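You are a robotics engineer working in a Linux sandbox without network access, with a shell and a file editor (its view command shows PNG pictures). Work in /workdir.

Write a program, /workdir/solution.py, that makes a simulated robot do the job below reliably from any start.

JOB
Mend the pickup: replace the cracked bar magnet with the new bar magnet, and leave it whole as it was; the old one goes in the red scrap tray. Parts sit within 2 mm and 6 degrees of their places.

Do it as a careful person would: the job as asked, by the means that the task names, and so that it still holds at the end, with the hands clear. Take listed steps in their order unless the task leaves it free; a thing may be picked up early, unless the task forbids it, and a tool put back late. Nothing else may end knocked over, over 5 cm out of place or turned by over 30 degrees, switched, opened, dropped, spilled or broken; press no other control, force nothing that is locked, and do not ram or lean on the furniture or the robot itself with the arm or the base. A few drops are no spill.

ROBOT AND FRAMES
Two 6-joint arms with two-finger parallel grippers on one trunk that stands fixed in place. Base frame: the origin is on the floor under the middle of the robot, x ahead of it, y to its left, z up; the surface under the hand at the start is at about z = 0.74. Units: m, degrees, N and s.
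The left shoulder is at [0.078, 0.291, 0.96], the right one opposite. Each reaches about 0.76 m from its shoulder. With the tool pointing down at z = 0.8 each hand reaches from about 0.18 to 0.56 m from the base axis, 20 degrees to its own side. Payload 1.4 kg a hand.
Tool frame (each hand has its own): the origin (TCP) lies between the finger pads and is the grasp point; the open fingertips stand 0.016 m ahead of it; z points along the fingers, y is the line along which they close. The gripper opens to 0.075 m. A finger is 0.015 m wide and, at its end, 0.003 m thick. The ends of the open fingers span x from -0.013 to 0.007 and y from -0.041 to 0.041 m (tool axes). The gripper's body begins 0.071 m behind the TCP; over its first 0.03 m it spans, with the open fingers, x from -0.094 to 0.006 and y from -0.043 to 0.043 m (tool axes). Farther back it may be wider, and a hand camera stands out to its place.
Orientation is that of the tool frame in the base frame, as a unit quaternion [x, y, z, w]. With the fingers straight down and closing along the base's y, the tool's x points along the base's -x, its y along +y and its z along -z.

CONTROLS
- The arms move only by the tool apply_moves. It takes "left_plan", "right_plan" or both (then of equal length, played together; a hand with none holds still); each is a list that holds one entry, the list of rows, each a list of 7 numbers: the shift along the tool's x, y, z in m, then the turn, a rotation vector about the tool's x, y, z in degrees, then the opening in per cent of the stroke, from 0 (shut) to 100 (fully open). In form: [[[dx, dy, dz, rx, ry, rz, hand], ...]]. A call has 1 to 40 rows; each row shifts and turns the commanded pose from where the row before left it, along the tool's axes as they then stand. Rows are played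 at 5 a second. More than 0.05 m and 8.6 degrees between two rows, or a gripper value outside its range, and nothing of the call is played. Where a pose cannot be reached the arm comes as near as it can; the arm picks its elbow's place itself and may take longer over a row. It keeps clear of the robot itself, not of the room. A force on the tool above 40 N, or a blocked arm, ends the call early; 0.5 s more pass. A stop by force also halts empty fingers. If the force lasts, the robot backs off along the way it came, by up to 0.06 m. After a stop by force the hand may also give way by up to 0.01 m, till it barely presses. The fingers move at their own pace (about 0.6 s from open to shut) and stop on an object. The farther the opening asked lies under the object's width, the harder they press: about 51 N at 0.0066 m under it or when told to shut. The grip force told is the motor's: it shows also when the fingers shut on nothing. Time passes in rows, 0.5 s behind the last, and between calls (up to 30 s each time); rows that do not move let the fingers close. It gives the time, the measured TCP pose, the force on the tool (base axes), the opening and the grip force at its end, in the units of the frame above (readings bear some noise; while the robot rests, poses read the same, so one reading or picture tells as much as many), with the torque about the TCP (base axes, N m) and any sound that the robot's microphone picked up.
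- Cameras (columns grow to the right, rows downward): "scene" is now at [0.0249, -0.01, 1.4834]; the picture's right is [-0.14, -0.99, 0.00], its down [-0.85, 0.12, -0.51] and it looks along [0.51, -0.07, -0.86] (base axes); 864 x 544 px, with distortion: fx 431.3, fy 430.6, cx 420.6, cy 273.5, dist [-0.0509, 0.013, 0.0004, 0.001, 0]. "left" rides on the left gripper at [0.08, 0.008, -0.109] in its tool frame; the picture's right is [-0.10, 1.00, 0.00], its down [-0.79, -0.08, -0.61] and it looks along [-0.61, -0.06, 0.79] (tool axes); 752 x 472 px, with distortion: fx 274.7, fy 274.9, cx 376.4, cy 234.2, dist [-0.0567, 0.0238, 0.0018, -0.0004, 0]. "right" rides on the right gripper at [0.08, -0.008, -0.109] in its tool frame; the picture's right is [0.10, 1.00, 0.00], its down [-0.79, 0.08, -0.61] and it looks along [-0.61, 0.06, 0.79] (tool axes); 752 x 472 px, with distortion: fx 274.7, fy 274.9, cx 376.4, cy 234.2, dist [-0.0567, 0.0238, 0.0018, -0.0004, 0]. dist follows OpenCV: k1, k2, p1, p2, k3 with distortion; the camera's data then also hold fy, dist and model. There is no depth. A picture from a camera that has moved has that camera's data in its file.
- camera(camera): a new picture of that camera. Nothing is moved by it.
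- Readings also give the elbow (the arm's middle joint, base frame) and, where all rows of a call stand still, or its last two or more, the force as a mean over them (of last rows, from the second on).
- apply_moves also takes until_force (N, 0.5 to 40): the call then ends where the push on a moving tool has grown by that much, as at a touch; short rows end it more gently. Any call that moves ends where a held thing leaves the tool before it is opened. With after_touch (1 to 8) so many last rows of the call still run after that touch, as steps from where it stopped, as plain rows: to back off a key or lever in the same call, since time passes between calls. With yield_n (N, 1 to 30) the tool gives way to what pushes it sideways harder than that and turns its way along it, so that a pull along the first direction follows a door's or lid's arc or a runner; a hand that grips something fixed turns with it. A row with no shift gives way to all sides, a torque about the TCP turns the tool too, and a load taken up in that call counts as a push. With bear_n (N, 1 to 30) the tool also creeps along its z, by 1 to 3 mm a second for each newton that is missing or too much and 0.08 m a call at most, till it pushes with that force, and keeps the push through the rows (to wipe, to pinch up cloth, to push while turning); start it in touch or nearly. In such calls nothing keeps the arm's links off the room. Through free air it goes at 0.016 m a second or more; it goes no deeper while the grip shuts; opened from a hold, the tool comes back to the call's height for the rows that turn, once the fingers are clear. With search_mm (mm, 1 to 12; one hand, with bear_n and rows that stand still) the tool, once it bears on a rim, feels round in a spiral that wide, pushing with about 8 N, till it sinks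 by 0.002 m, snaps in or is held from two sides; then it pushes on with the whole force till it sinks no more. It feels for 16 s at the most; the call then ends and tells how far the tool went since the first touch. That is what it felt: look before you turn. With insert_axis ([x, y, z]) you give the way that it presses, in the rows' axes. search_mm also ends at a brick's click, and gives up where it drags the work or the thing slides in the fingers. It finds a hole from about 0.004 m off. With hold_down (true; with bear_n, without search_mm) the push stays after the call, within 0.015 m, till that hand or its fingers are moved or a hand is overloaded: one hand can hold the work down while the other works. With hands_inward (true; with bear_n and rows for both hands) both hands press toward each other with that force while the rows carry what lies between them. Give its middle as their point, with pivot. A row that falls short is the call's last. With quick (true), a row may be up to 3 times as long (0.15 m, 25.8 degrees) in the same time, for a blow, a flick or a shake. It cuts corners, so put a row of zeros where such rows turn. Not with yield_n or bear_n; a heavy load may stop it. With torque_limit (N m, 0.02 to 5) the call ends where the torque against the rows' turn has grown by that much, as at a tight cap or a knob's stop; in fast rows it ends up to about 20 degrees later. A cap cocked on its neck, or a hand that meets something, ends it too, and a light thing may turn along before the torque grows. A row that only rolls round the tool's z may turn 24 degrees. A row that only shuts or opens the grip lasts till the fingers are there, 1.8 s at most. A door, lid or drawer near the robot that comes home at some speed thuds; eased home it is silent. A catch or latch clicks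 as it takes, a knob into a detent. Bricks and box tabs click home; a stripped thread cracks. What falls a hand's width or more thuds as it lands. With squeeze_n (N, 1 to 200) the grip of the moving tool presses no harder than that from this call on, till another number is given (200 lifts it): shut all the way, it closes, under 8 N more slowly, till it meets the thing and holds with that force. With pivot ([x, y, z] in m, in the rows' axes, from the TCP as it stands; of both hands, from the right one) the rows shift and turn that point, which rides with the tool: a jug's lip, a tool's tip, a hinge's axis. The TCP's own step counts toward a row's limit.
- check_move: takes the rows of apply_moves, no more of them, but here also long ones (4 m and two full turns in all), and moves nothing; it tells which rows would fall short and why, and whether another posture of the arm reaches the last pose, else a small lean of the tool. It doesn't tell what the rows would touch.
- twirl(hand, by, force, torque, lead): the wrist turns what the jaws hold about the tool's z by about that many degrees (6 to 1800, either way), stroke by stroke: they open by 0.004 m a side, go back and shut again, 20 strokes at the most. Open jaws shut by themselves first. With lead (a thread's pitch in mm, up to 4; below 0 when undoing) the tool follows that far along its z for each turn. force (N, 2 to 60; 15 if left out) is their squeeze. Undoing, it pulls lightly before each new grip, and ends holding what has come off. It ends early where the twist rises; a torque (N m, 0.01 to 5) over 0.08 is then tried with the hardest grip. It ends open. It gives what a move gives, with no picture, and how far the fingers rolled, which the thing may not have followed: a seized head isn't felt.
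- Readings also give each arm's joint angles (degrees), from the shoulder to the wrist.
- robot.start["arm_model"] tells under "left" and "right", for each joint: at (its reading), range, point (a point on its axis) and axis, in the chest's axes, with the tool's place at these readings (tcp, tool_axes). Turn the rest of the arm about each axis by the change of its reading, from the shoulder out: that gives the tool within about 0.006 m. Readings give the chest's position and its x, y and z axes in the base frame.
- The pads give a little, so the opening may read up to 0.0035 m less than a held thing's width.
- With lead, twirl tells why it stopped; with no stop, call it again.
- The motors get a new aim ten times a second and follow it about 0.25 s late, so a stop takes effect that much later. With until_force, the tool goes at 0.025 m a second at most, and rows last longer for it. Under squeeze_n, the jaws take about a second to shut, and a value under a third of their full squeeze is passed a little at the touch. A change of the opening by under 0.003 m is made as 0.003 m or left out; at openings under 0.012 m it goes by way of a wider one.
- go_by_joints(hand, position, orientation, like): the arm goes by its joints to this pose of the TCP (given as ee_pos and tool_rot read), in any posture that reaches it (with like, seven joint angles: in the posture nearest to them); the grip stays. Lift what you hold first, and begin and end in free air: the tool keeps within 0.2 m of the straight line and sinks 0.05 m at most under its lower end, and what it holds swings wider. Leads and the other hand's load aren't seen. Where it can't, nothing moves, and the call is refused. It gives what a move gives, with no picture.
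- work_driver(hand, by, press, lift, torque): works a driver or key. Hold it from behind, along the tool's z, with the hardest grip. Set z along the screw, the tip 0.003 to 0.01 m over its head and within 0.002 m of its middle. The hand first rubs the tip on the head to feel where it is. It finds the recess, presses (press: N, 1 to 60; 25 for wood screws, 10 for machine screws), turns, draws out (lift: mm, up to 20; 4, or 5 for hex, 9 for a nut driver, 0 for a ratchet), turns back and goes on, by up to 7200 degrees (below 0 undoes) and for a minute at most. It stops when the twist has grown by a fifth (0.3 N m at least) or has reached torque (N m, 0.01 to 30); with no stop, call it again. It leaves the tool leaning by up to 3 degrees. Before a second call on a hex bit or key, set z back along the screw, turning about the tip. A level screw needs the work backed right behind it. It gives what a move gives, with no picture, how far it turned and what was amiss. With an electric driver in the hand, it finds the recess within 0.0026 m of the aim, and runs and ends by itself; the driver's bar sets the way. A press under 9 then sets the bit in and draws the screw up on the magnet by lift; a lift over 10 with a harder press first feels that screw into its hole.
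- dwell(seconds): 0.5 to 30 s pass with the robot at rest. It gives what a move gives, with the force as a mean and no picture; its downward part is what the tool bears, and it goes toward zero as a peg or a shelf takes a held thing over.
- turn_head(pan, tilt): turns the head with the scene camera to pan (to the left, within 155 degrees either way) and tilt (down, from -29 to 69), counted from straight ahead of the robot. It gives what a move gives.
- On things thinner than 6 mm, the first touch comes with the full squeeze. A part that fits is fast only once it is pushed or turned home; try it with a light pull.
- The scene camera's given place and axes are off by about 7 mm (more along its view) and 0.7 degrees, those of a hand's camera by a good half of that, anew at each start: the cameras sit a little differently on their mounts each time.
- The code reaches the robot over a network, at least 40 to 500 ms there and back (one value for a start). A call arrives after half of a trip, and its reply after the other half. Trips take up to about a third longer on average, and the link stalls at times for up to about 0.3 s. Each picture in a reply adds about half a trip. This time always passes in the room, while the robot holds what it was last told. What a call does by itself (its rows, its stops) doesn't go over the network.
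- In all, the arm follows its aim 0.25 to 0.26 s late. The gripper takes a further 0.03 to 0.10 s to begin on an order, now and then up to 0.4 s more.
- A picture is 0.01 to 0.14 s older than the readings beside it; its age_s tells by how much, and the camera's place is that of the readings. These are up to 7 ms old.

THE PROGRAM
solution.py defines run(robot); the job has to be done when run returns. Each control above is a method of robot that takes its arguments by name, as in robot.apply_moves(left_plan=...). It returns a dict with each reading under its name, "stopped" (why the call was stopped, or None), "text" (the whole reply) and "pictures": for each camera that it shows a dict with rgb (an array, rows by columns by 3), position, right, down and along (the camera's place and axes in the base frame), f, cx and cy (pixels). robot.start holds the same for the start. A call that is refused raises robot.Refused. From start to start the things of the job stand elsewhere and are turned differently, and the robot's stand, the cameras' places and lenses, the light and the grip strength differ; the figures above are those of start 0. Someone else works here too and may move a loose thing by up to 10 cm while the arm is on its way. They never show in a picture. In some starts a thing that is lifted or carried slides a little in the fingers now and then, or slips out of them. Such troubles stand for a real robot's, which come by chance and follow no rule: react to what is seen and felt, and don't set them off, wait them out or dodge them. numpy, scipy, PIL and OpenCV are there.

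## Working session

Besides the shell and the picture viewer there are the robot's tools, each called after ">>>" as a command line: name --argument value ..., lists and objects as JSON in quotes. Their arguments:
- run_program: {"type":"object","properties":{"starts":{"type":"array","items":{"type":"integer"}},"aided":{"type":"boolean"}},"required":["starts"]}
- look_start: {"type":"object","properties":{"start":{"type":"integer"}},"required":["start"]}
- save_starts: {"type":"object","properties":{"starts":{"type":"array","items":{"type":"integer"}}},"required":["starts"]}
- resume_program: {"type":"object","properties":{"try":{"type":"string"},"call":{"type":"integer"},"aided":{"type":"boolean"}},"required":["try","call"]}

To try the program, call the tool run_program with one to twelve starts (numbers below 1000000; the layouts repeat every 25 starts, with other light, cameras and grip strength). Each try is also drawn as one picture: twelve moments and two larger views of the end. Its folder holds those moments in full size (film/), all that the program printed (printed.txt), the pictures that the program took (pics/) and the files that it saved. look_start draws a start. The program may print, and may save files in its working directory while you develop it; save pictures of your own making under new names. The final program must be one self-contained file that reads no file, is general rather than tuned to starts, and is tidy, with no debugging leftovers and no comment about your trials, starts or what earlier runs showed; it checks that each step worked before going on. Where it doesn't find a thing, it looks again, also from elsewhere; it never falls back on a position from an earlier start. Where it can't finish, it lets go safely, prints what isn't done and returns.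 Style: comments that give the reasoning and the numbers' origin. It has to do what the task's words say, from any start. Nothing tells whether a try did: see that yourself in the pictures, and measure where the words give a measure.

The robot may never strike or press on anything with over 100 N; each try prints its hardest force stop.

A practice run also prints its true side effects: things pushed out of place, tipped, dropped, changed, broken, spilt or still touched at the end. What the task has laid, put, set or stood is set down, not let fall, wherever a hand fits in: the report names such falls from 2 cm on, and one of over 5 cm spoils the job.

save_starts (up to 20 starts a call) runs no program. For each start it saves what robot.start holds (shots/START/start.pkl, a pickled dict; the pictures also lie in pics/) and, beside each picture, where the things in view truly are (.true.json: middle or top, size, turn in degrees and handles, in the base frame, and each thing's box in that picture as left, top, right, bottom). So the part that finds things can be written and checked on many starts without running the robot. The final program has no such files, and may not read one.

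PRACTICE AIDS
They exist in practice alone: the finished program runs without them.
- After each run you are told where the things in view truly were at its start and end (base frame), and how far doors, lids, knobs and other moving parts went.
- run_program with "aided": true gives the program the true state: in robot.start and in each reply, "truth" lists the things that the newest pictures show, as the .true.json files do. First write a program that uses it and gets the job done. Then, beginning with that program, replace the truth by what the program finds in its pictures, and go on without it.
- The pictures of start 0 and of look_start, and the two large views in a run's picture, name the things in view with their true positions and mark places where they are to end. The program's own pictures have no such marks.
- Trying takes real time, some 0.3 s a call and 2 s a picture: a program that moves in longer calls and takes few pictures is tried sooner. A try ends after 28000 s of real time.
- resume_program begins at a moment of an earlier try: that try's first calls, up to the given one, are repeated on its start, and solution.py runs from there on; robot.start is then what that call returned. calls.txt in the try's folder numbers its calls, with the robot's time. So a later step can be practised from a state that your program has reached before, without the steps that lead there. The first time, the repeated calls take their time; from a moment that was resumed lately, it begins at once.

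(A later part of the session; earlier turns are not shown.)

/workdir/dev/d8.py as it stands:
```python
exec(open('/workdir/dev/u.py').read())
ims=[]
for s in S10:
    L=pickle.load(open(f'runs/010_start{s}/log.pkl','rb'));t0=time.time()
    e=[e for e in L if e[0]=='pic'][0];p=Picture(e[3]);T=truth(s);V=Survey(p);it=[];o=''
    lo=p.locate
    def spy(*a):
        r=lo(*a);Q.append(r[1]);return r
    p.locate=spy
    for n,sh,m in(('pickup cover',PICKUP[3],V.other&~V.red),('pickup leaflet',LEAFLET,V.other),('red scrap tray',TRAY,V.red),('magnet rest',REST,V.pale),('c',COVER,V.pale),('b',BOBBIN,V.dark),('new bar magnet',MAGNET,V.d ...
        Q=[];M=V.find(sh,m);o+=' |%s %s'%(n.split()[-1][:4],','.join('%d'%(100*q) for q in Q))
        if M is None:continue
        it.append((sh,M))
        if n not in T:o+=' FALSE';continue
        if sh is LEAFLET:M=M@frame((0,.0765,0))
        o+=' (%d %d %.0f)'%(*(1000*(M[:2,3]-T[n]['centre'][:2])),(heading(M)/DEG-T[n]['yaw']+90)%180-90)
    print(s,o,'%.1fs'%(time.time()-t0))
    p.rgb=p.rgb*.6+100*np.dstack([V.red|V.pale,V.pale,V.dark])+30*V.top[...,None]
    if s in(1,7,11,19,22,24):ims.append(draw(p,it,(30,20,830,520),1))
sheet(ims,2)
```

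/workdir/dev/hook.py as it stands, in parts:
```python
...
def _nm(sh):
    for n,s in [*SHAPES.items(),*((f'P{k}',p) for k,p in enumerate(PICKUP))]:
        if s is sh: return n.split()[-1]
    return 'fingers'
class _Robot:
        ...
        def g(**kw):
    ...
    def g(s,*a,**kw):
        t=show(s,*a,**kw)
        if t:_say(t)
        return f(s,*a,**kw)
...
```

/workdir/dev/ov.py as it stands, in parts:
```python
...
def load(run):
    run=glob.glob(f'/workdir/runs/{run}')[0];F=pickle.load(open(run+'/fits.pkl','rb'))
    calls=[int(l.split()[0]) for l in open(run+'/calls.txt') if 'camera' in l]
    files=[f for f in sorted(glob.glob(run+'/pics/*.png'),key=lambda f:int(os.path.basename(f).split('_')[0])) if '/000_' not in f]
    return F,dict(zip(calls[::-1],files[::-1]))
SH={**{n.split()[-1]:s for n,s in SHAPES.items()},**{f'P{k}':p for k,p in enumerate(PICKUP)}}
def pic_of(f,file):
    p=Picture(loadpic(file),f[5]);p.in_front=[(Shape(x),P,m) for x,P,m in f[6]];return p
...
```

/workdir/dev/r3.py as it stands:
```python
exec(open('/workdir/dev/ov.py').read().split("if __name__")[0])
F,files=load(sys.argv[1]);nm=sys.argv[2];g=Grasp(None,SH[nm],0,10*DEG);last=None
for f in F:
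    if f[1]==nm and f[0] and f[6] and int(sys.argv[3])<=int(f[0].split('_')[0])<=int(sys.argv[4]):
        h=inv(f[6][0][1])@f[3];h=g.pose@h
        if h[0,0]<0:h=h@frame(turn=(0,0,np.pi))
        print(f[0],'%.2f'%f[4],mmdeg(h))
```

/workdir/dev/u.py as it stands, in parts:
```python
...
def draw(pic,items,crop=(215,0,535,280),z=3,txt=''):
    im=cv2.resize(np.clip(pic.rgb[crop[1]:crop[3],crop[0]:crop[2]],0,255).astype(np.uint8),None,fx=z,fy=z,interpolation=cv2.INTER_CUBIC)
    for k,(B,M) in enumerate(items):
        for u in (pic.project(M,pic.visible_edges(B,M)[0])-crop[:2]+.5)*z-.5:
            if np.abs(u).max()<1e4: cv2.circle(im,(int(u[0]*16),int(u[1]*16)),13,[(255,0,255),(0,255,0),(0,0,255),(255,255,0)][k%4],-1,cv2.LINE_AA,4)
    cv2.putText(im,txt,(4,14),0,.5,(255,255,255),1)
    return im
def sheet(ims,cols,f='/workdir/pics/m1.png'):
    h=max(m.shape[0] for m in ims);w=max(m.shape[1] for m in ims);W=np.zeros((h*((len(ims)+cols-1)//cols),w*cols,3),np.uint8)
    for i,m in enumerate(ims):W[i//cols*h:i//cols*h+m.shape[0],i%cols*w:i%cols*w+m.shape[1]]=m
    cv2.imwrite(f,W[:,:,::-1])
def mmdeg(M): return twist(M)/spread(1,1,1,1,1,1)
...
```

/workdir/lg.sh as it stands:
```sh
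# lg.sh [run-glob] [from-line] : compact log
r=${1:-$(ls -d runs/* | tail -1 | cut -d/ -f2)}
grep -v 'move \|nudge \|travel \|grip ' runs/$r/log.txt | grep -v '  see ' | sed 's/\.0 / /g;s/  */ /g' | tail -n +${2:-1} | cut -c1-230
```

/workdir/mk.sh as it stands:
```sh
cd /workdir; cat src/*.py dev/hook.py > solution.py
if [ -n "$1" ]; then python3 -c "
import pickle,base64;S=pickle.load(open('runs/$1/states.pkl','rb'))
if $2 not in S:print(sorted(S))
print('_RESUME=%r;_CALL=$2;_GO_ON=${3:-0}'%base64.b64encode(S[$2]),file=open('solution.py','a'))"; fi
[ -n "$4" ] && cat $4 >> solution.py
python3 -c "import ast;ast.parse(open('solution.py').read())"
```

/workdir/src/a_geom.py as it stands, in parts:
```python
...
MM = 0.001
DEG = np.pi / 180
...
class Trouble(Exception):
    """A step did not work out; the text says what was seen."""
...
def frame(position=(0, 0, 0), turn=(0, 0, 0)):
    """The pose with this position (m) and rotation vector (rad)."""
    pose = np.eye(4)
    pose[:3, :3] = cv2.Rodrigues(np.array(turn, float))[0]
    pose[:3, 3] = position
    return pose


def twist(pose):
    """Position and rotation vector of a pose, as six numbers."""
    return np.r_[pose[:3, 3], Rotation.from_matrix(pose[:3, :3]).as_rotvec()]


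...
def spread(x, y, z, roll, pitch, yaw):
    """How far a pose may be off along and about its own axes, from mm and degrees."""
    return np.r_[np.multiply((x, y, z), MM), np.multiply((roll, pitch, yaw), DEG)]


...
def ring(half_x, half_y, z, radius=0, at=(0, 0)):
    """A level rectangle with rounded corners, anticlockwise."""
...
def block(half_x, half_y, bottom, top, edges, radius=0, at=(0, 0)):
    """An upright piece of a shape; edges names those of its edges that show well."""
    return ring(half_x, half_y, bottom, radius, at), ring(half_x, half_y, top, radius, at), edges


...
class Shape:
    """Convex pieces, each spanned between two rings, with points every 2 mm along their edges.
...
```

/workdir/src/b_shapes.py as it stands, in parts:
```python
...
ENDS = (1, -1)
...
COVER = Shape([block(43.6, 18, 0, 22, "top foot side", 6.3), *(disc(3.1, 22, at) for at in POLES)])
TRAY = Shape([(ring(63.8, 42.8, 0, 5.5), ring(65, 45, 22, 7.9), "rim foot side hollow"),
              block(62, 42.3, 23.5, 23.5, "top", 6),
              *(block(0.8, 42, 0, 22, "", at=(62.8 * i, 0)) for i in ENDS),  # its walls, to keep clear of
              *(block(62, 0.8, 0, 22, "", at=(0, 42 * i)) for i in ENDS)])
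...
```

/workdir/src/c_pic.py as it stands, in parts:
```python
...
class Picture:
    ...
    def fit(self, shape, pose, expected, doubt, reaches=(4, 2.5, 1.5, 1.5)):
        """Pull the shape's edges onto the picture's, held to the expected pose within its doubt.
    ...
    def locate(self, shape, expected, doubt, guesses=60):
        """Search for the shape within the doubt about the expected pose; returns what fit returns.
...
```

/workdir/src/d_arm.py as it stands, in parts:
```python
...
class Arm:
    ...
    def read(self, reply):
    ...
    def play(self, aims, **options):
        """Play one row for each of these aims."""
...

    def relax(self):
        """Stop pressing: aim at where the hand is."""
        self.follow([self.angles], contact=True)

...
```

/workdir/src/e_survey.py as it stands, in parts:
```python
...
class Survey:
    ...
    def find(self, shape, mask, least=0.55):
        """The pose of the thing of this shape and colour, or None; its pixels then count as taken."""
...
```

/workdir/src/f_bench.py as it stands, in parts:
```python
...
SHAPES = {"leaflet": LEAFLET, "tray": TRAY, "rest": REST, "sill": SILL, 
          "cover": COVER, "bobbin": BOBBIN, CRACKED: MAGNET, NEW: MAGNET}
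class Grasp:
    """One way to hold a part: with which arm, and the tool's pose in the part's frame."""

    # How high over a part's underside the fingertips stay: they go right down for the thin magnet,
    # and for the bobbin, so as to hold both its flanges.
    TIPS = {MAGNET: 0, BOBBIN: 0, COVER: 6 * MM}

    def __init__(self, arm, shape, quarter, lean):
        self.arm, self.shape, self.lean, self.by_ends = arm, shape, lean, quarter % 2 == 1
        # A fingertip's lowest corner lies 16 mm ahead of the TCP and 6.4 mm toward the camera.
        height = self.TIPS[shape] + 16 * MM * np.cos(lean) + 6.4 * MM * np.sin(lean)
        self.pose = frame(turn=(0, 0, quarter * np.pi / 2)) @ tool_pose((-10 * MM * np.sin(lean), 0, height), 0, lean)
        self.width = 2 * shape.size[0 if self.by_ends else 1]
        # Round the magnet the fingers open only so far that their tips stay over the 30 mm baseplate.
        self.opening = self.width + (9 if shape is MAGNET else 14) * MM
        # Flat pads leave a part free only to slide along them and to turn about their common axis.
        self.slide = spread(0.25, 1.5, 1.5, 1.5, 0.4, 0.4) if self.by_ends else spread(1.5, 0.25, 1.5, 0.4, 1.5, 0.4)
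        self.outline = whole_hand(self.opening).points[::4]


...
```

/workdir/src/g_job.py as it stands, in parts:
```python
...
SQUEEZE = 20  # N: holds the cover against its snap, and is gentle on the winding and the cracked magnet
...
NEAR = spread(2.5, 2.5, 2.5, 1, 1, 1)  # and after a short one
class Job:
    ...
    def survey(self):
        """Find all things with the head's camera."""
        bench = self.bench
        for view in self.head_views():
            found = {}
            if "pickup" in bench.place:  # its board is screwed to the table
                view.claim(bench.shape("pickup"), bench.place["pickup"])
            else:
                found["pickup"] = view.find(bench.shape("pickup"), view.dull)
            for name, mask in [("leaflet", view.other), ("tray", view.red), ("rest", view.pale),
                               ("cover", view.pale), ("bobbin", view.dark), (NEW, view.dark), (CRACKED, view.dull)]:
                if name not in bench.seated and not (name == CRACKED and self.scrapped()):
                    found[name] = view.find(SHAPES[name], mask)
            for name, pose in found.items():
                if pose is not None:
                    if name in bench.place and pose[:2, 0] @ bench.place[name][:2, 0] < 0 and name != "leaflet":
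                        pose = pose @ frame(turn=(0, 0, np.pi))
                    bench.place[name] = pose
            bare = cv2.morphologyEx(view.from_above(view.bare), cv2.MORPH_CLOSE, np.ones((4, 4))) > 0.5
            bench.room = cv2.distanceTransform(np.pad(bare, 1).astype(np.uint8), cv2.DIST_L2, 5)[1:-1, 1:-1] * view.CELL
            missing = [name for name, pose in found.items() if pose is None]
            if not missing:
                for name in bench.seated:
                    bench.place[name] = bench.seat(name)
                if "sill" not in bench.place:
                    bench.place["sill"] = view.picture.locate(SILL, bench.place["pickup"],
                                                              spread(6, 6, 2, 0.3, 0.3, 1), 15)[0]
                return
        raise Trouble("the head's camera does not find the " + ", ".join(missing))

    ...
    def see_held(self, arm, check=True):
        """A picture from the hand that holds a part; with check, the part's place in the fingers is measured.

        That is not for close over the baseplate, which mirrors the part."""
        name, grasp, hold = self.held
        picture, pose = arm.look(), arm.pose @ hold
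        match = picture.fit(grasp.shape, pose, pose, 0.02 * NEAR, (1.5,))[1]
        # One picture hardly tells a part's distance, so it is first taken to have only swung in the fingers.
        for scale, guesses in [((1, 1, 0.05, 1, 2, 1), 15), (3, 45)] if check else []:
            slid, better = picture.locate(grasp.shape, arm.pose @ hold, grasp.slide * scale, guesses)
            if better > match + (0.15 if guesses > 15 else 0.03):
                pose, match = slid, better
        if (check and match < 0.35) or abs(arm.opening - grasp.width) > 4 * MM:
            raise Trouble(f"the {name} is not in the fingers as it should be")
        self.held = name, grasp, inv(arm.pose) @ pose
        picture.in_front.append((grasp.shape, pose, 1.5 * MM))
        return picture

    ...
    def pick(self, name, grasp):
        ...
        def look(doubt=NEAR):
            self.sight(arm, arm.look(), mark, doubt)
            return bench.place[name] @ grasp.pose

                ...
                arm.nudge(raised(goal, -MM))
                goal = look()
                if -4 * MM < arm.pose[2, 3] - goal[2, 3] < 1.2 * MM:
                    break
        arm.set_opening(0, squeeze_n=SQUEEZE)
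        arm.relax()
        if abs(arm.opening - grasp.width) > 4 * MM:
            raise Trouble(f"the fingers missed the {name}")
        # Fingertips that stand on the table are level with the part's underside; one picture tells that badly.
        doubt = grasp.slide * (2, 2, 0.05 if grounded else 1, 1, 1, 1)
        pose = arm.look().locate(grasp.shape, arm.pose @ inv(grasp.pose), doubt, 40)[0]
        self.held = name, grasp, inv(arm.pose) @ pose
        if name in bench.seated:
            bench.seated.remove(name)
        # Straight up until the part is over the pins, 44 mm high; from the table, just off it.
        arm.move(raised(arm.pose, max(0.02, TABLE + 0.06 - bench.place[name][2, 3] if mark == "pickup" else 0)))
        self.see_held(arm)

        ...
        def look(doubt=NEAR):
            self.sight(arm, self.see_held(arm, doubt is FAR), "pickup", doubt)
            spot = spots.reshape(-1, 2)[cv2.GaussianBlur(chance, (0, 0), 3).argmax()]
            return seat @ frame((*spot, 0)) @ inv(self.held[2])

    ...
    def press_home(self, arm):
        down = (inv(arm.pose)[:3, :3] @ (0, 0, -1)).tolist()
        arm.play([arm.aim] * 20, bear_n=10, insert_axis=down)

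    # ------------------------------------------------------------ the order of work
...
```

```bash
cd /workdir && python3 - <<'EOF'
import re
def sub(f,a,b):
    s=open(f).read();assert s.count(a)==1,(f,a,s.count(a));open(f,'w').write(s.replace(a,b))
sub('src/f_bench.py','COVER: 6 * MM}','COVER: 9 * MM}')
sub('src/f_bench.py',"""        self.slide = spread(0.25, 1.5, 1.5, 1.5, 0.4, 0.4) if self.by_ends else spread(1.5, 0.25, 1.5, 0.4, 1.5, 0.4)
""","""        self.free = np.array((0, 1, 1, 1, 0, 0) if self.by_ends else (1, 0, 1, 0, 1, 0))
        self.slide = np.where(self.free, spread(*[1.5] * 6), spread(0.25, 0.25, 0.25, 0.4, 0.4, 0.4))
""")
sub('src/g_job.py',"""        # Fingertips that stand on the table are level with the part's underside; one picture tells that badly.
        doubt = grasp.slide * (2, 2, 0.05 if grounded else 1, 1, 1, 1)
        pose = arm.look().locate(grasp.shape, arm.pose @ inv(grasp.pose), doubt, 40)[0]
""","""        # The pads have centred the part; along them it lies as it was last seen.
        pose = arm.pose @ inv(grasp.pose)
        offset = twist(inv(pose) @ bench.place[name]) * grasp.free
        doubt = grasp.slide * (2, 2, 1, 1, 1, 1)
        if grounded:  # the fingertips are level with its underside, which one picture would tell badly
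            offset[2], doubt[2] = 0, 0.1 * MM
        pose = arm.look().locate(grasp.shape, pose @ frame(offset[:3], offset[3:]), doubt, 40)[0]
""")
sub('src/g_job.py',"""        down = (inv(arm.pose)[:3, :3] @ (0, 0, -1)).tolist()
        arm.play([arm.aim] * 20, bear_n=10, insert_axis=down)
""","""        \"\"\"Push the cover down until it is heard to snap on.\"\"\"
        for force in (14, 18, 22, 27, 32):  # push fits take up to 30 N
            arm.bear(force, squeeze_n=2 * SQUEEZE)
            if "snap" in arm.reply["text"]:
                return arm.bear(1)
        arm.bear(1)
        raise Trouble("the cover does not snap on")
""")
sub('src/d_arm.py',"""    def relax(self):""","""    def bear(self, force, **options):
        \"\"\"Let the robot push straight down with this force (N), for 4 s.\"\"\"
        self.play([self.aim] * 20, bear_n=force, insert_axis=(-self.reading[2, :3]).tolist(), **options)
        self.aim = self.angles + self.lag  # once the push is taken off again, its own aim is back here

    def relax(self):""")
sub('src/b_shapes.py',"""TRAY = Shape([(ring(63.8, 42.8, 0, 5.5), ring(65, 45, 22, 7.9), "rim foot side hollow"),
              block(62, 42.3, 23.5, 23.5, "top", 6),
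""","""TRAY_OUTLINE = Shape([(ring(63.8, 42.8, 0, 5.5), ring(65, 45, 22, 7.9), "rim foot side hollow")])
TRAY = Shape([*TRAY_OUTLINE.pieces, block(62, 42.3, 23.5, 23.5, "top", 6),
""")
sub('src/g_job.py',"found[name] = view.find(SHAPES[name], mask)","found[name] = view.find(TRAY_OUTLINE if name == \"tray\" else SHAPES[name], mask)")
EOF
sed -i 's/TRAY,V.red/TRAY_OUTLINE,V.red/' dev/d8.py; python3 dev/d8.py 2>&1 | cut -c1-230; sh mk.sh 038_start2 203 1
```

```text
1  |cove 73,32,24 (14 11 1) |leaf 78,47,12 (4 8 1) |tray 65,14,16 (16 5 0) |rest 72,39,18 (13 5 1) |c  |b 0,33,28 |magn 91,25,0 (13 7 1) |m 25,0,12 7.3s
2  |cove 82,41,29 (-6 1 -0) |leaf 91,56,13 FALSE |tray 81,12,14 (-8 -2 -0) |rest 76,26,76 (-8 0 0) |c  |b 29,6,24 |magn 91,38,31 (-8 2 0) |m 38,31,4 7.4s
7  |cove 83,42,28 (-3 9 0) |leaf 91,55,13 (-6 11 1) |tray 83,24,13 (-1 6 0) |rest 77,30,24 (-3 7 1) |c  |b 35,40,42 |magn 90,43,69 (-3 6 1) |m 43,69,52 FALSE 7.4s
8  |cove 80,44,29 (-8 -9 -0) |leaf 91,13,55 (-3 -9 -0) |tray 80,14,31 (-8 -9 0) |rest 77,77,41 (-8 -8 -0) |c  |b 13,43,9 |magn 98,64,5 (-9 -10 0) |m 64,5,4 FALSE 7.4s
11  |cove 81,38,38 (-17 12 0) |leaf 79,18,16 (-16 14 0) |tray 83,18,15 (-17 12 0) |rest 76,24,36 (-17 11 1) |c  |b 31,37,28 |magn 93,33,37 (-17 11 0) |m 33,37,62 FALSE 7.1s
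13  |cove 81,37,33 (0 -6 0) |leaf 82,54,18 (-1 -7 0) |tray 70,15,14 (1 -10 1) |rest 76,29,34 (0 -8 -0) |c  |b 36,33,41 |magn 95,34,0 (0 -6 0) |m 34,0,66 FALSE 7.3s
17  |cove 82,39,31 (-9 6 0) |leaf 79,23,13 (-8 8 0) |tray 84,12,16 (-10 5 -0) |rest 77,17,29 (-10 5 -0) |c  |b 9,32,2 |magn 94,0,0 (-10 5 1) |m 0,0,0 6.9s
19  |cove 84,7,28 (0 8 -0) |leaf 84,23,15 (0 8 0) |tray 89,41,43 (0 7 0) |rest 78,28,25 (-1 7 -0) |c  |b 0,6,38 |magn 91,0,45 (0 7 0) |m 0,45,0 6.9s
21  |cove 77,45,28 (-5 0 0) |leaf 92,14,27 (0 2 0) |tray 72,35,39 (-3 1 0) |rest 73,29,29 (-4 0 -0) |c  |b 1,0,31 |magn 96,0,0 (-5 0 -0) |m 0,0,60 FALSE 6.9s
22  |cove 81,7,26 (-5 -13 -0) |leaf 86,36,24 (2 -12 0) |tray 75,36,60 (-4 -11 0) |rest 75,75,31 (-5 -11 -0) |c  |b 3,12,14 |magn 98,11,49 (-6 -12 0) |m 11,49,38 6.9s
23  |cove 83,0,39 (13 0 0) |leaf 89,13,17 (14 3 0) |tray 86,62,44 (15 -1 0) |rest 78,32,26 (14 0 1) |c  |b 0,27,0 |magn 92,0,34 (14 0 0) |m 0,34,0 7.0s
24  |cove 74,46,29 (-7 4 0) |leaf 74,49,10 (-1 6 0) |tray 70,17,34 (-7 6 1) |rest 75,28,18 (-7 6 -0) |c  |b 12,29,30 |magn 97,42,8 (-6 4 0) |m 42,8,40 7.2s
```

>>> resume_program --try "038_start2" --call 203 --aided true

```text
start 2: the program ran to its end; ended at 492 s after 67 calls; force stops 0; side effects: none; picture: runs/042_start2/film.png
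truly, at the start (base frame, m): new bar magnet middle [0.452, 0.205, 0.743], turned -75.0 degrees; wound bobbin middle [0.545, 0.13, 0.782], turned -90.0 degrees; pickup cover middle [0.545, 0.13, 0.779], turned -90.0 degrees; red scrap tray top [0.555, -0.16, 0.744], turned -90.0 degrees; magnet rest middle [0.475, -0.04, 0.744], turned -90.0 degrees; red scrap tray middle [0.555, -0.16, 0.752], turned -90.0 degrees
truly, at the end (base frame, m): wound bobbin middle [0.546, 0.13, 0.782], turned -90.0 degrees; pickup cover middle [0.545, 0.13, 0.779], turned -90.0 degrees; cracked bar magnet middle [0.558, -0.161, 0.747], turned 0.0 degrees; red scrap tray top [0.555, -0.16, 0.744], turned -90.0 degrees
```

```bash
cd /workdir && sh lg.sh; tail -22 runs/042_start2/log.txt | cut -c1-200
```

```text
203 0 PICK cover left lean 10 ends False at 491.6 302.3 740 0 0 -89.7
212 392 steer -0.7 0.3 h23 y0.1 | -0.9 -0.6 h15 y0 | 0.8 -0.3 h5 y-0.4 m0.81 tilt -0.7 1.3 elbow 85
219 401 INSERT
236 426 steer -2.6 -0.6 h23 y-0 | 0.5 -0.1 h18 y-0 | 1.7 0.1 h0 y-0.1 | -0.4 -0 h17 y-0 | 0 0.9 h3 y0 | -0.1 0.5 h19 y0 | 0.2 0.8 h4 y0.1 m0.78 tilt 1.4 0.6 elbow 44
239 430 LANDED -0.2 1.1 17.7 -0.6 1.5 -0 TRUE 546 132 z 60 yaw -90 tilt 1.0
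241 433 SLID -2.1 0.1 2.3 -0 0.4 -0.6 0.49 0.75 TRUE 552 129 z 100 yaw -90 tilt 2.0
255 451 steer -3.2 -0.2 h21 y-0.2 | -0.3 0.4 h18 y-0.1 | 2.4 0.5 h3 y-0 | 0.7 -0.2 h18 y-0.1 | -0.7 -0.8 h3 y-0.1 | 0.1 -0.4 h21 y0 | -0.7 0.5 h2 y0.1 m0.79 tilt 1 2.1 elbow 41
262 464 LANDED -0.2 0.5 1.1 -0.5 0.3 -0.1 TRUE 545 130 z 41 yaw -90 tilt 1.0
264 473 heard: snap
270 491 END cpu 10
241   433       see P2      0.72  -0.8   0.9   1.6  -0.1   0.4  -0.0
244   439     nudge   1.4  -0.3  -4.0 |  -0.3   0.1   0.2  left   0.2  -0.8  -0.6 |  -0.4   0.2   0.2  F  -1.2   1.0  -0.4
246   441     nudge  -3.7   0.9  -9.0 |  -0.3   0.2   0.1  left   1.2   2.6   6.5 |  -0.6  -0.9   0.2  F   1.7  -0.6   0.2
248   444     nudge   2.4  -1.4  11.5 |  -0.8  -1.1   0.0  left  -2.0   0.8  -4.5 |  -0.2   0.2   0.0  F  -3.6   2.1   0.0
250   446     nudge  -4.5   1.7  -9.0 |  -0.2   0.3   0.1  left   3.8  -0.8   7.1 |  -0.8  -1.8   0.2  F  -1.8   1.1  -0.1
252   448     nudge   5.8  -1.2  11.5 |  -1.0  -1.7   0.1  left  -4.6  -1.3  -7.6 |  -0.3   0.4  -0.3  F  -3.1   2.4  -0.2
254   451     nudge  -3.8   1.8  -9.0 |   0.1   0.4  -0.0  left   5.0  -1.5  10.0 |  -0.6  -2.0  -0.2  F   1.9  -1.2   0.0
255   451   steer -3.2 -0.2 h21 y-0.2 | -0.3 0.4 h18 y-0.1 | 2.4 0.5 h3 y-0.0 | 0.7 -0.2 h18 y-0.1 | -0.7 -0.8 h3 y-0.1 | 0.1 -0.4 h21 y0.0 | -0.7 0.5 h2 y0.1  m0.79 tilt   1.0   2.1 elbow 41
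256   453     nudge  -2.6   0.4  -7.3 |  -1.0  -2.1  -0.1  left  -0.5   2.8  -0.3 |  -0.9  -2.3   0.0  F   2.6  -1.1  -0.1
257   455     nudge   1.6   2.0  -4.8 |  -0.9  -2.3   0.0  left  -0.5  -0.3  -0.1 |  -0.7  -1.9  -0.2  F   1.4  -0.3   0.0
258   457     nudge  -0.5  -0.3  -4.6 |  -0.7  -1.9  -0.2  left  -0.6  -0.5  -2.1 |  -0.7  -1.9  -0.2  F   2.1  -1.2   0.1
259   460     nudge  -0.6  -0.5  -6.6 |  -0.7  -1.9  -0.2  left   0.7   2.5  -1.9 |  -0.6  -1.6   0.3  F   1.2  -0.6   0.1
260   462     nudge   0.7   2.5  -6.4 |  -0.6  -1.6   0.3  left  -0.7   0.2  -5.2 |  -0.4  -1.0   0.1  F   3.7  -1.1   4.1
261   464     nudge  -0.7   0.2  -9.7 |  -0.4  -1.0   0.1  left  -0.6  -0.1  -9.3 |  -0.2  -0.4   0.1  F   3.7  -2.2   4.2
262   464       see P2      0.80   0.1  -0.1  -0.7   0.1  -0.1  -0.1
262   464   LANDED  -0.2   0.5   1.1  -0.5   0.3  -0.1 TRUE 545.0 130.0 z 41.0 yaw -90.0 tilt 1.0
264   473     heard: snap
267   481   grip 50.0 -> 50.5
268   484     move    0.0   0.0  42.0 |  -0.0  -0.0  -0.0  left  -4.5   0.6   6.6 |   0.3   0.8  -0.1  F  -0.7   0.4  -1.0
269   484       see P3      0.79  -1.1  -0.6   1.5  -0.1   0.6  -0.0
269   484   travel left err -10.9   9.4  -3.6   2.3   3.8   4.4
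270   491 END cpu 10
```

View /workdir/runs/042_start2/film.png

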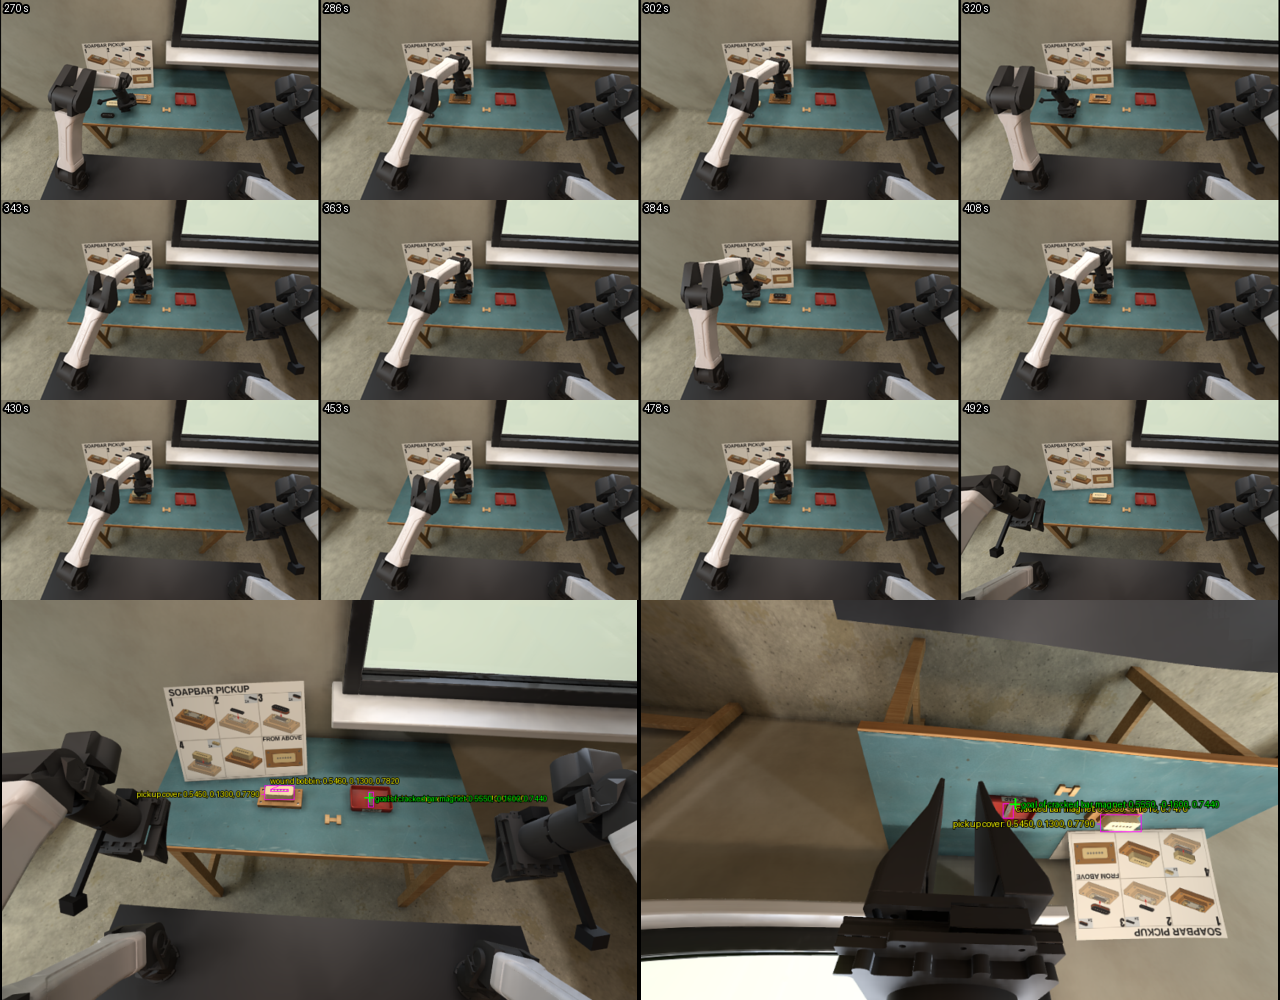

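```bash
cd /workdir && sed -n '/^21[0-9]/p;/^22[0-4]/p' runs/042_start2/log.txt | cut -c1-150; python3 dev/r3.py 042_start2 cover 200 245; python3 dev/ov.py 042_start2 3 2 217 219 241
```

```text
211   392     nudge  -3.0   0.5  -8.7 |   0.8  -1.2  -0.0  left   0.1  -2.5   1.3 |   0.8  -0.9  -0.1  F   0.3  -0.3   0.8
212   392   steer -0.7 0.3 h23 y0.1 | -0.9 -0.6 h15 y0.0 | 0.8 -0.3 h5 y-0.4  m0.81 tilt  -0.7   1.3 elbow 85
213   394     nudge  -3.0   0.2 -16.8 |   0.7  -1.3   0.4  left  -0.5  -0.3  -0.4 |   0.6   0.1  -0.1  F   0.3   0.4   1.2
214   394       see cover   0.79  -0.2   0.3  -0.0   0.1   0.1  -0.0
215   396   grip 0.0 -> 34.6
217   398       see cover   0.61   2.3  -0.1  -2.0   0.0  -1.2   0.4
218   401     move    0.0   0.0  20.0 |  -0.0   0.0   0.0  left  -2.1   0.0  -1.3 |  -0.0   1.0  -0.1  F   0.4   0.0  -0.9
219   401 INSERT
219   401   travel left err -10.0  14.3  -0.9   0.7   4.1   4.7
222   408       see P2      0.72   0.5  -0.7   1.3  -0.6  -1.3   0.1
206_left 0.82 [  1.16   2.09 -60.56   0.95   0.54  -0.40]
208_left 0.74 [ -0.41  -8.75 -34.50   1.03   0.74  -0.15]
210_left 0.79 [ -1.23  -4.60 -25.80   1.21   0.76  -0.04]
212_left 0.81 [ -0.77  -1.98 -15.92   1.35   0.69   0.35]
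214_left 0.79 [ -0.24  -0.21   0.52   0.07   0.68  -0.13]
217_left 0.61 [  2.03  -0.06   0.73   0.05  -0.40   0.38]
219_left 0.65 [  2.05  -0.04   0.72   0.14  -0.51   0.44]
219_left 0.66 [  2.09   0.01   0.67   0.28  -0.54   0.46]
222_left 0.61 [  2.03   0.00   0.72   0.09  -0.47   0.50]
222_left 0.62 [  2.10   0.06   0.63   0.26  -0.51   0.53]
241_left 0.49 [  2.18  -0.42   0.76   0.18  -1.37   0.47]
241_left 0.75 [ -0.07   0.06   3.04   0.05  -0.04  -0.18]
```

View /workdir/pics/m1.png

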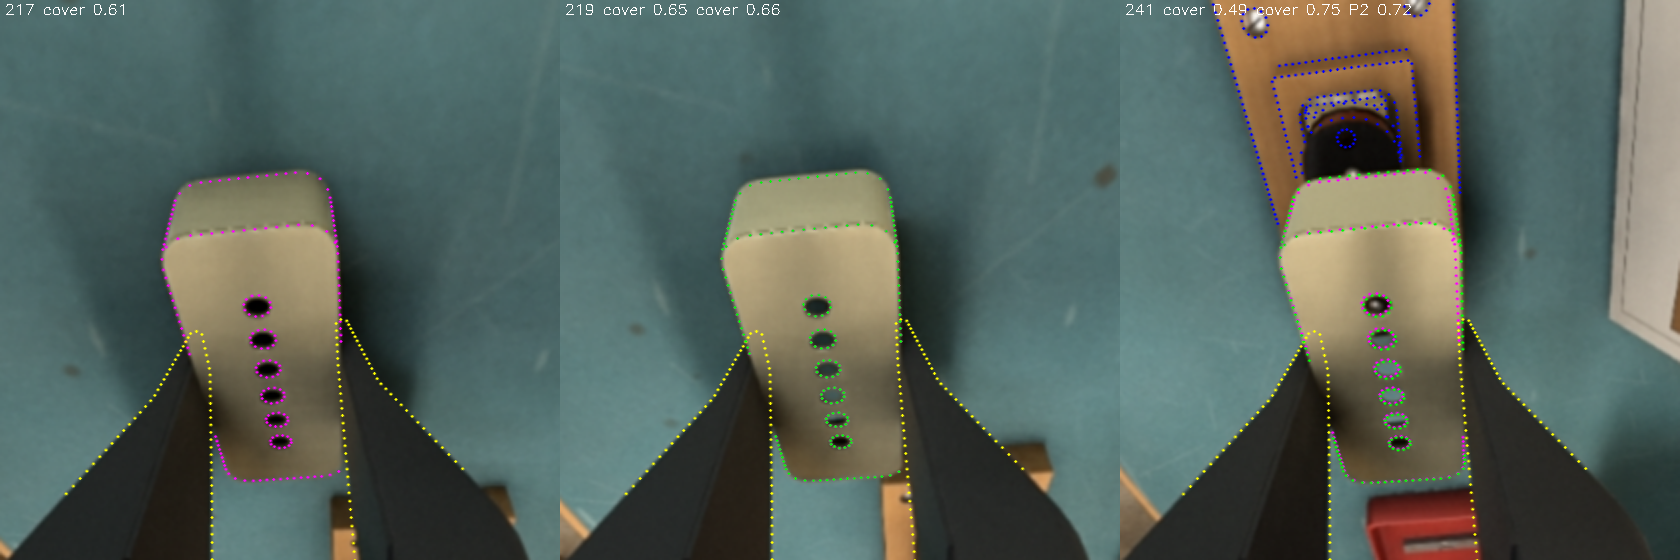

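```bash
cd /workdir && cat > dev/s1.py <<'EOF'
exec(open('/workdir/dev/ov.py').read().split("if __name__")[0])
F,files=load(sys.argv[1]);nm=sys.argv[2];g=Grasp(None,SH[nm],0,10*DEG)
for c in map(int,sys.argv[3:]):
    f=[f for f in F if f[1]==nm and f[0] and int(f[0].split('_')[0])==c][0];p=pic_of(f,files[c]);T=f[6][0][1]@inv(g.pose)
    if T[:3,0]@f[3][:3,0]<0:T=T@frame(turn=(0,0,np.pi))
    eye=(inv(f[3])@p.pose)[:3,3];eye/=norm(eye)
    for d in(-3,-1.5,0,1.5,3,4.5,6):
        E=f[3]@frame(eye*d*MM);o=''
        for re in((4,2.5,1.5,1.5),(2.5,1.5,1.5,1.5)):
            P,m=p.fit(SH[nm],E,E,g.slide*2,re);o+=' %.2f %s'%(m,mmdeg(inv(T)@P))
        print(c,d,o)
EOF
python3 dev/s1.py 042_start2 cover 217 219 222
```

```text
217 -3  0.61 [  2.19  -0.06   0.59   0.03  -0.52   0.46] 0.62 [  2.20  -0.06   0.60   0.02  -0.53   0.46]
217 -1.5  0.62 [  2.16  -0.04   0.63   0.06  -0.50   0.48] 0.62 [  2.17  -0.04   0.61   0.04  -0.53   0.47]
217 0  0.61 [  2.13  -0.02   0.66   0.09  -0.50   0.48] 0.61 [  2.15  -0.02   0.65   0.10  -0.52   0.48]
217 1.5  0.62 [  2.10   0.01   0.68   0.13  -0.49   0.51] 0.62 [  2.12   0.00   0.68   0.12  -0.50   0.51]
217 3  0.62 [  2.07   0.02   0.72   0.15  -0.48   0.52] 0.61 [  2.08   0.02   0.72   0.17  -0.49   0.51]
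217 4.5  0.61 [  2.03   0.05   0.76   0.21  -0.45   0.53] 0.61 [  2.04   0.05   0.74   0.20  -0.48   0.53]
217 6  0.61 [  2.00   0.07   0.78   0.25  -0.46   0.54] 0.61 [  1.96   0.08   0.81   0.23  -0.45   0.56]
219 -3  0.65 [  2.17  -0.05   0.59   0.18  -0.56   0.42] 0.66 [  2.18  -0.05   0.60   0.19  -0.57   0.42]
219 -1.5  0.65 [  2.13  -0.02   0.63   0.22  -0.55   0.44] 0.66 [  2.14  -0.02   0.63   0.23  -0.56   0.45]
219 0  0.66 [  2.10  -0.00   0.66   0.26  -0.53   0.45] 0.65 [  2.11   0.01   0.66   0.27  -0.54   0.47]
219 1.5  0.65 [  2.06   0.02   0.70   0.31  -0.52   0.47] 0.66 [  2.07   0.03   0.70   0.32  -0.53   0.48]
219 3  0.65 [  2.02   0.05   0.73   0.36  -0.51   0.48] 0.65 [  2.03   0.05   0.73   0.35  -0.51   0.50]
219 4.5  0.65 [  1.99   0.07   0.77   0.40  -0.49   0.49] 0.65 [  1.97   0.07   0.78   0.39  -0.48   0.50]
219 6  0.66 [  1.94   0.10   0.82   0.45  -0.47   0.51] 0.65 [  1.90   0.10   0.82   0.44  -0.48   0.53]
222 -3  0.62 [  2.16   0.01   0.56   0.14  -0.54   0.52] 0.62 [  2.16   0.01   0.57   0.14  -0.53   0.52]
222 -1.5  0.61 [  2.13   0.03   0.60   0.18  -0.52   0.53] 0.61 [  2.13   0.02   0.59   0.17  -0.53   0.52]
222 0  0.61 [  2.08   0.06   0.65   0.23  -0.51   0.55] 0.62 [  2.10   0.05   0.64   0.24  -0.51   0.53]
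222 1.5  0.61 [  2.04   0.08   0.70   0.28  -0.49   0.57] 0.62 [  2.06   0.07   0.68   0.28  -0.50   0.55]
222 3  0.62 [  2.00   0.10   0.74   0.32  -0.47   0.57] 0.61 [  2.01   0.10   0.74   0.33  -0.47   0.57]
222 4.5  0.61 [  1.96   0.12   0.77   0.34  -0.46   0.59] 0.62 [  1.64   0.15   0.72   0.36  -1.07   0.67]
222 6  0.62 [  1.91   0.14   0.80   0.38  -0.44   0.60] 0.62 [  1.61   0.17   0.76   0.37  -1.05   0.69]
```

```bash
cd /workdir && cat > dev/s2.py <<'EOF'
exec(open('/workdir/dev/ov.py').read().split("if __name__")[0])
F,files=load(sys.argv[1]);nm=sys.argv[2];g=Grasp(None,SH[nm],0,10*DEG);seen=set()
for f in F:
    if not f[0] or not f[6]:continue
    c=int(f[0].split('_')[0])
    if c in seen or not int(sys.argv[3])<=c<=int(sys.argv[4]):continue
    seen.add(c);p=pic_of(f,files[c]);p.in_front=p.in_front[:1];T=f[6][0][1]@inv(g.pose)
    P,m=p.locate(SH[nm],T,g.slide*3,30);print(c,'%.2f'%m,mmdeg(inv(T)@P))
EOF
python3 dev/s2.py 042_start2 cover 217 262; python3 dev/ov.py 042_start2 4 1.5 222 230 236 239
```

```text
217 0.62 [  2.13  -0.01   0.66   0.12  -0.50   0.48]
219 0.66 [  2.09   0.00   0.66   0.30  -0.53   0.44]
222 0.62 [  2.08   0.05   0.63   0.25  -0.50   0.53]
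224 0.59 [  2.08  -0.04   0.65   0.20  -0.48   0.47]
226 0.60 [  2.21  -0.05   0.51   0.11  -0.60   0.46]
228 0.72 [ -0.23   0.06   2.98   0.10   0.75  -0.08]
230 0.72 [ -0.26   0.04   2.95   0.10   0.76  -0.08]
232 0.72 [ -0.20   0.04   2.96   0.09   0.73  -0.09]
234 0.74 [ -0.21   0.03   2.89   0.07   0.73  -0.10]
236 0.72 [ -0.17   0.02   2.90   0.01   0.73  -0.08]
239 0.73 [  0.04   0.06   2.98   0.11  -0.08  -0.08]
241 0.75 [ -0.08   0.05   3.04   0.04  -0.03  -0.19]
243 0.75 [  0.01   0.06   2.95   0.15  -0.12  -0.09]
245 0.74 [  0.00   0.06   2.96   0.14  -0.10  -0.09]
247 0.74 [ -0.02   0.05   3.02   0.09  -0.06  -0.10]
249 0.75 [  0.03   0.06   2.92   0.12  -0.11  -0.11]
251 0.74 [  0.03   0.04   2.97   0.06  -0.11  -0.10]
253 0.76 [  0.04   0.05   2.91   0.11  -0.12  -0.11]
255 0.73 [  0.10   0.03   2.90   0.08  -0.11  -0.11]
262 0.79 [  0.19   0.01   2.85   0.00  -0.27  -0.10]
```

```bash
cd /workdir && cat > dev/s3.py <<'EOF'
exec(open('/workdir/dev/ov.py').read().split("if __name__")[0])
F,files=load('042_start2');nm='cover';g=Grasp(None,SH[nm],0,10*DEG);ims=[]
for c in (219,226,228):
    f=[f for f in F if f[0] and int(f[0].split('_')[0])==c][0];p=pic_of(f,files[c]);p.in_front=p.in_front[:1];T=f[6][0][1]@inv(g.pose)
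    P=T@frame(np.array((-.23,.06,2.98))*MM,np.array((.1,.75,-.08))*DEG)
    ims.append(draw(p,[(COVER,P)],(305,115,420,295),4.5,str(c)));print(files[c],p.fit(COVER,P,P,.02*NEAR,(1.5,))[1],p.focal,p.centre)
sheet(ims,3)
EOF
python3 dev/s3.py
```

```text
/workdir/runs/042_start2/pics/256_left.png 0.4201570972281592 [274.70 274.90] [376.40 234.20]
/workdir/runs/042_start2/pics/264_left.png 0.37291776927390613 [274.70 274.90] [376.40 234.20]
/workdir/runs/042_start2/pics/266_left.png 0.7215916026564355 [274.70 274.90] [376.40 234.20]
```

View /workdir/pics/m1.png

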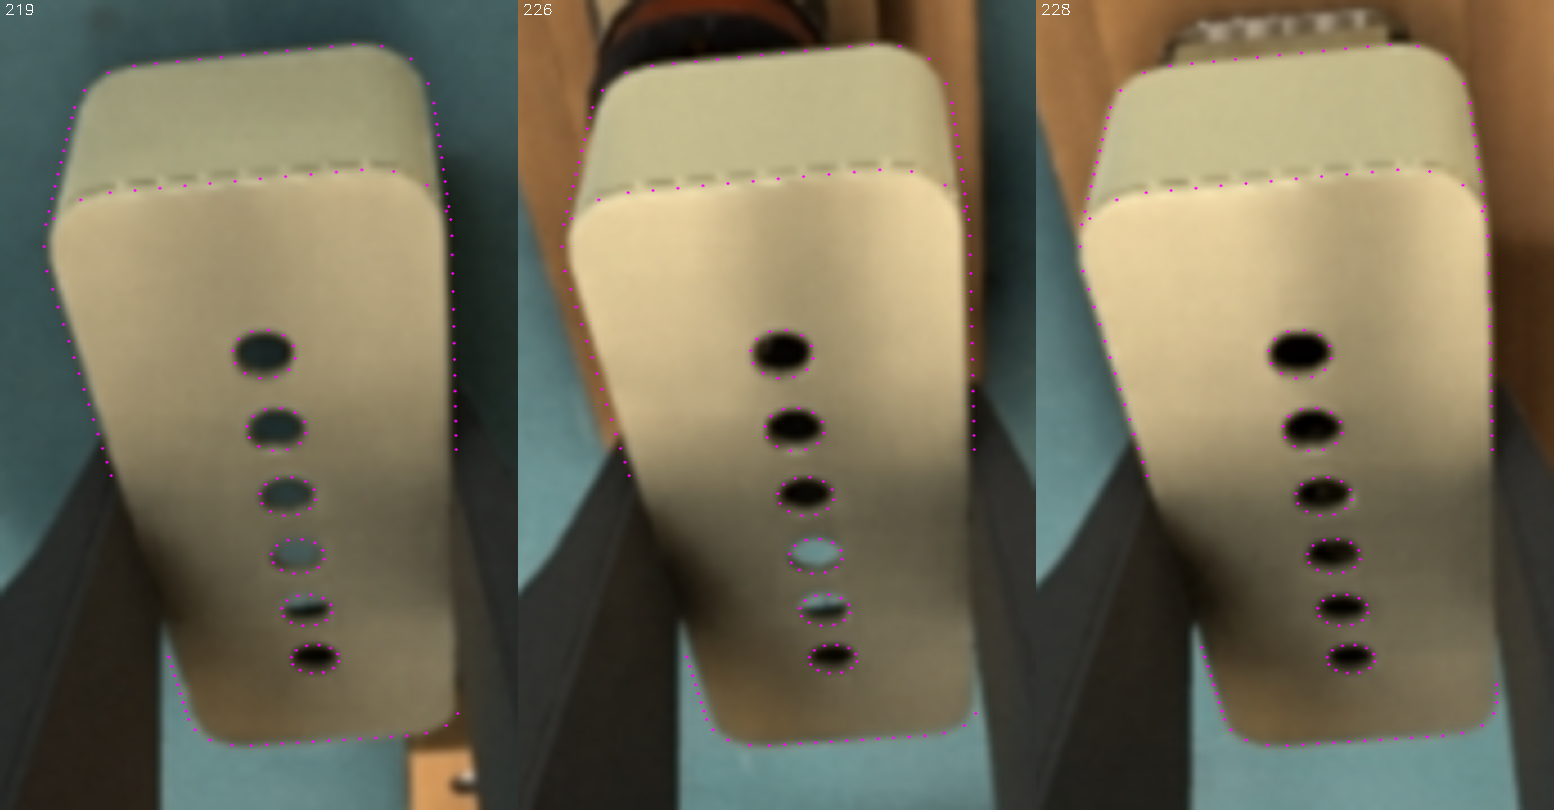

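```bash
cd /workdir && python3 - <<'EOF'
def sub(f,a,b):
    s=open(f).read();assert s.count(a)==1,(f,a,s.count(a));open(f,'w').write(s.replace(a,b))
sub('src/b_shapes.py',"""TRAY_OUTLINE =""","""# The thin cover narrows in a grip, so there only its holes and its ends tell where it is.
HELD_COVER = Shape([block(43.6, 18, 0, 22, "", 6.3), *COVER.pieces[1:],
                    *(block(0, 11, 0, 22, "top foot hollow", at=(43.6 * i, 0)) for i in ENDS)])
TRAY_OUTLINE =""")
sub('src/f_bench.py',"""        self.width = 2 *""","""        self.looks = HELD_COVER if shape is COVER else shape
        self.width = 2 *""")
sub('src/g_job.py',"arm.look().locate(grasp.shape, pose @","arm.look().locate(grasp.looks, pose @")
sub('src/g_job.py',"picture.fit(grasp.shape, pose, pose","picture.fit(grasp.looks, pose, pose")
sub('src/g_job.py',"picture.locate(grasp.shape, arm.pose @ hold","picture.locate(grasp.looks, arm.pose @ hold")
sub('dev/hook.py',"for n,s in [*SHAPES.items(),","for n,s in [*SHAPES.items(),('heldcover',HELD_COVER),('tray',TRAY_OUTLINE),")
sub('dev/ov.py',"SH={**","SH={'heldcover':HELD_COVER,**")
EOF
sed -i 's/P,m=p.locate(SH\[nm\],T/P,m=p.locate(g.looks,T/' dev/s2.py; python3 dev/s2.py 042_start2 cover 217 241;  python3 dev/s2.py 038_start2 cover 217 241 | head -8; python3 dev/s2.py 038_start2 bobbin 174 200; sh lg.sh 038_start2 | head -20
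```

```text
217 0.62 [  0.11   0.15   2.64   0.02   0.56  -0.01]
219 0.68 [  0.22  -0.25   2.46   0.09   0.42  -0.07]
222 0.66 [  0.09  -0.22   2.55  -0.09   0.54   0.28]
224 0.62 [ -0.01  -0.33   2.65  -0.13   0.58   0.19]
226 0.60 [ -0.04  -0.29   2.68  -0.06   0.60   0.28]
228 0.62 [  0.12   0.05   2.59  -0.11   0.50   0.33]
230 0.63 [ -0.00  -0.09   2.66  -0.17   0.55   0.22]
232 0.62 [  0.27  -0.12   2.46  -0.06   0.44   0.16]
234 0.64 [  0.01  -0.07   2.66  -0.09   0.54   0.17]
236 0.63 [  0.37  -0.11   2.35  -0.09   0.36   0.25]
239 0.62 [  0.37   0.04   2.62   0.09  -0.37   0.38]
241 0.68 [  0.16   0.07   2.78   0.21  -0.28   0.26]
219 0.62 [  0.25   0.22   8.25   0.22   0.04   0.09]
221 0.63 [  0.36  -0.07   8.07   0.45  -0.11   0.20]
224 0.62 [  0.19  -0.13   8.19   0.32   0.02   0.52]
226 0.59 [  0.05   0.02   8.34   0.46   0.09   0.54]
228 0.58 [  0.16  -0.00   8.24   0.36   0.03   0.60]
230 0.62 [  0.18   0.16   8.32   0.15  -0.12   0.24]
232 0.62 [  0.19  -0.02   8.26   0.20  -0.19   0.14]
234 0.63 [  0.24  -0.04   8.20   0.10  -0.20   0.33]
176 0.59 [ -0.49  -0.07  -1.13   0.24   0.19  -0.05]
178 0.57 [ -0.28  -0.13  -1.41   0.36   0.12  -0.06]
180 0.56 [ -0.45  -0.03  -1.34  -0.17   0.05   0.10]
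182 0.57 [ -0.47  -0.05  -1.28  -0.12   0.07   0.09]
184 0.58 [ -0.54  -0.04  -1.18  -0.28   0.16   0.16]
186 0.59 [ -0.80  -0.02  -1.00  -0.29   0.18   0.16]
188 0.61 [ -0.14  -0.14  -1.55  -0.07  -0.04   0.12]
190 0.57 [ -0.54  -0.02  -1.21  -0.26   0.08   0.18]
192 0.57 [ -0.70  -0.01  -1.07  -0.24   0.17   0.22]
194 0.59 [ -0.36  -0.07  -1.36  -0.35   0.07   0.18]
199 0.57 [ -0.48  -0.07  -1.18  -0.05  -0.14  -0.04]
139 0 INSERT
142 280 SLID -0.3 -0.1 0 0 -0.7 0.3 0.87 0.91 TRUE 545 130 z 77 yaw -89 tilt 0.0
152 293 steer 0.3 -1 h22 y-0.3 | -0.6 0.6 h11 y0.1 | -0.7 -0.2 h0 y0.2 | 0.8 -0.5 h22 y-0.1 | -0.3 -0.3 h2 y-0.1 m0.78 tilt 0.7 1.1 elbow 49
156 300 LANDED 0.2 0.7 0.3 -0.8 0.7 -0.1 TRUE 546 129 z 33 yaw -90 tilt 1.0
160 306 PICK bobbin left lean 10 ends False at 410.5 322.9 740 0 0 -89.4
169 320 steer 1.7 -0.5 h22 y0 | -1.8 -0.1 h14 y-0.1 | -0.1 0 h5 y0.3 m0.52 tilt -0.2 3.9 elbow 111
178 336 INSERT
180 342 SLID -0.4 0 -0 -0 -0 0.1 0.51 0.56 TRUE 544 127 z 80 yaw -90 tilt 0.0
194 360 steer -1.1 0.2 h25 y-0 | -0.2 1.2 h8 y-0.2 | 0.7 0.9 h10 y0.1 | -0.5 0.9 h-1 y0.2 | 0.3 -0.2 h22 y-0.3 | -0.9 -0.4 h9 y-0.2 | -0.2 -0.4 h3 y-0.2 m0.81 tilt 1.2 0.4 elbow 47
199 369 LANDED -0.2 0.5 0.8 -0.3 1.3 0 TRUE 545 129 z 42 yaw -90 tilt 1.0
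203 375 PICK cover left lean 10 ends False at 491.6 302.3 740 0 0 -89.7
214 391 steer -3.4 0.1 h25 y0.1 | 0.2 -1.6 h16 y0 | 2.4 -0.4 h7 y-0 | 0.2 1.2 h4 y0 m0.81 tilt -0.2 2 elbow 85
221 400 INSERT
242 430 steer -2.4 -0.6 h27 y-0.3 | -0.9 0.6 h14 y-0.1 | 3.1 0.6 h-0 y-0.3 | -0.5 -0.5 h25 y-0 | -0.9 -0.3 h9 y0.3 | 0.9 -0.4 h2 y-0.2 | -0.3 -0.2 h20 y-0.2 | 0.7 0.6 h5 y-0.1 | 0 0.5 h4 y-0 m0.79 tilt 1.5 0.9 elbow 43
245 434 LANDED -0.5 0.8 17.8 -0.7 1.5 -0 TRUE 546 133 z 60 yaw -90 tilt 1.0
247 437 SLID -2.3 0.3 2.4 0.2 0.6 -0.3 0.39 0.75 TRUE 549 131 z 101 yaw -90 tilt 1.0
257 450 steer -2.8 0.6 h21 y-0.2 | 1.4 -0.2 h17 y0.1 | 1.6 -0.5 h7 y0 | -0.7 -0.8 h7 y0 | -0.4 -0.3 h3 y0.2 m0.79 tilt 0.9 1.2 elbow 43
264 463 LANDED -0.1 0.4 1.3 -1.3 0.7 0.1 TRUE 546 130 z 41 yaw -90 tilt 1.0
271 483 END cpu 17
```

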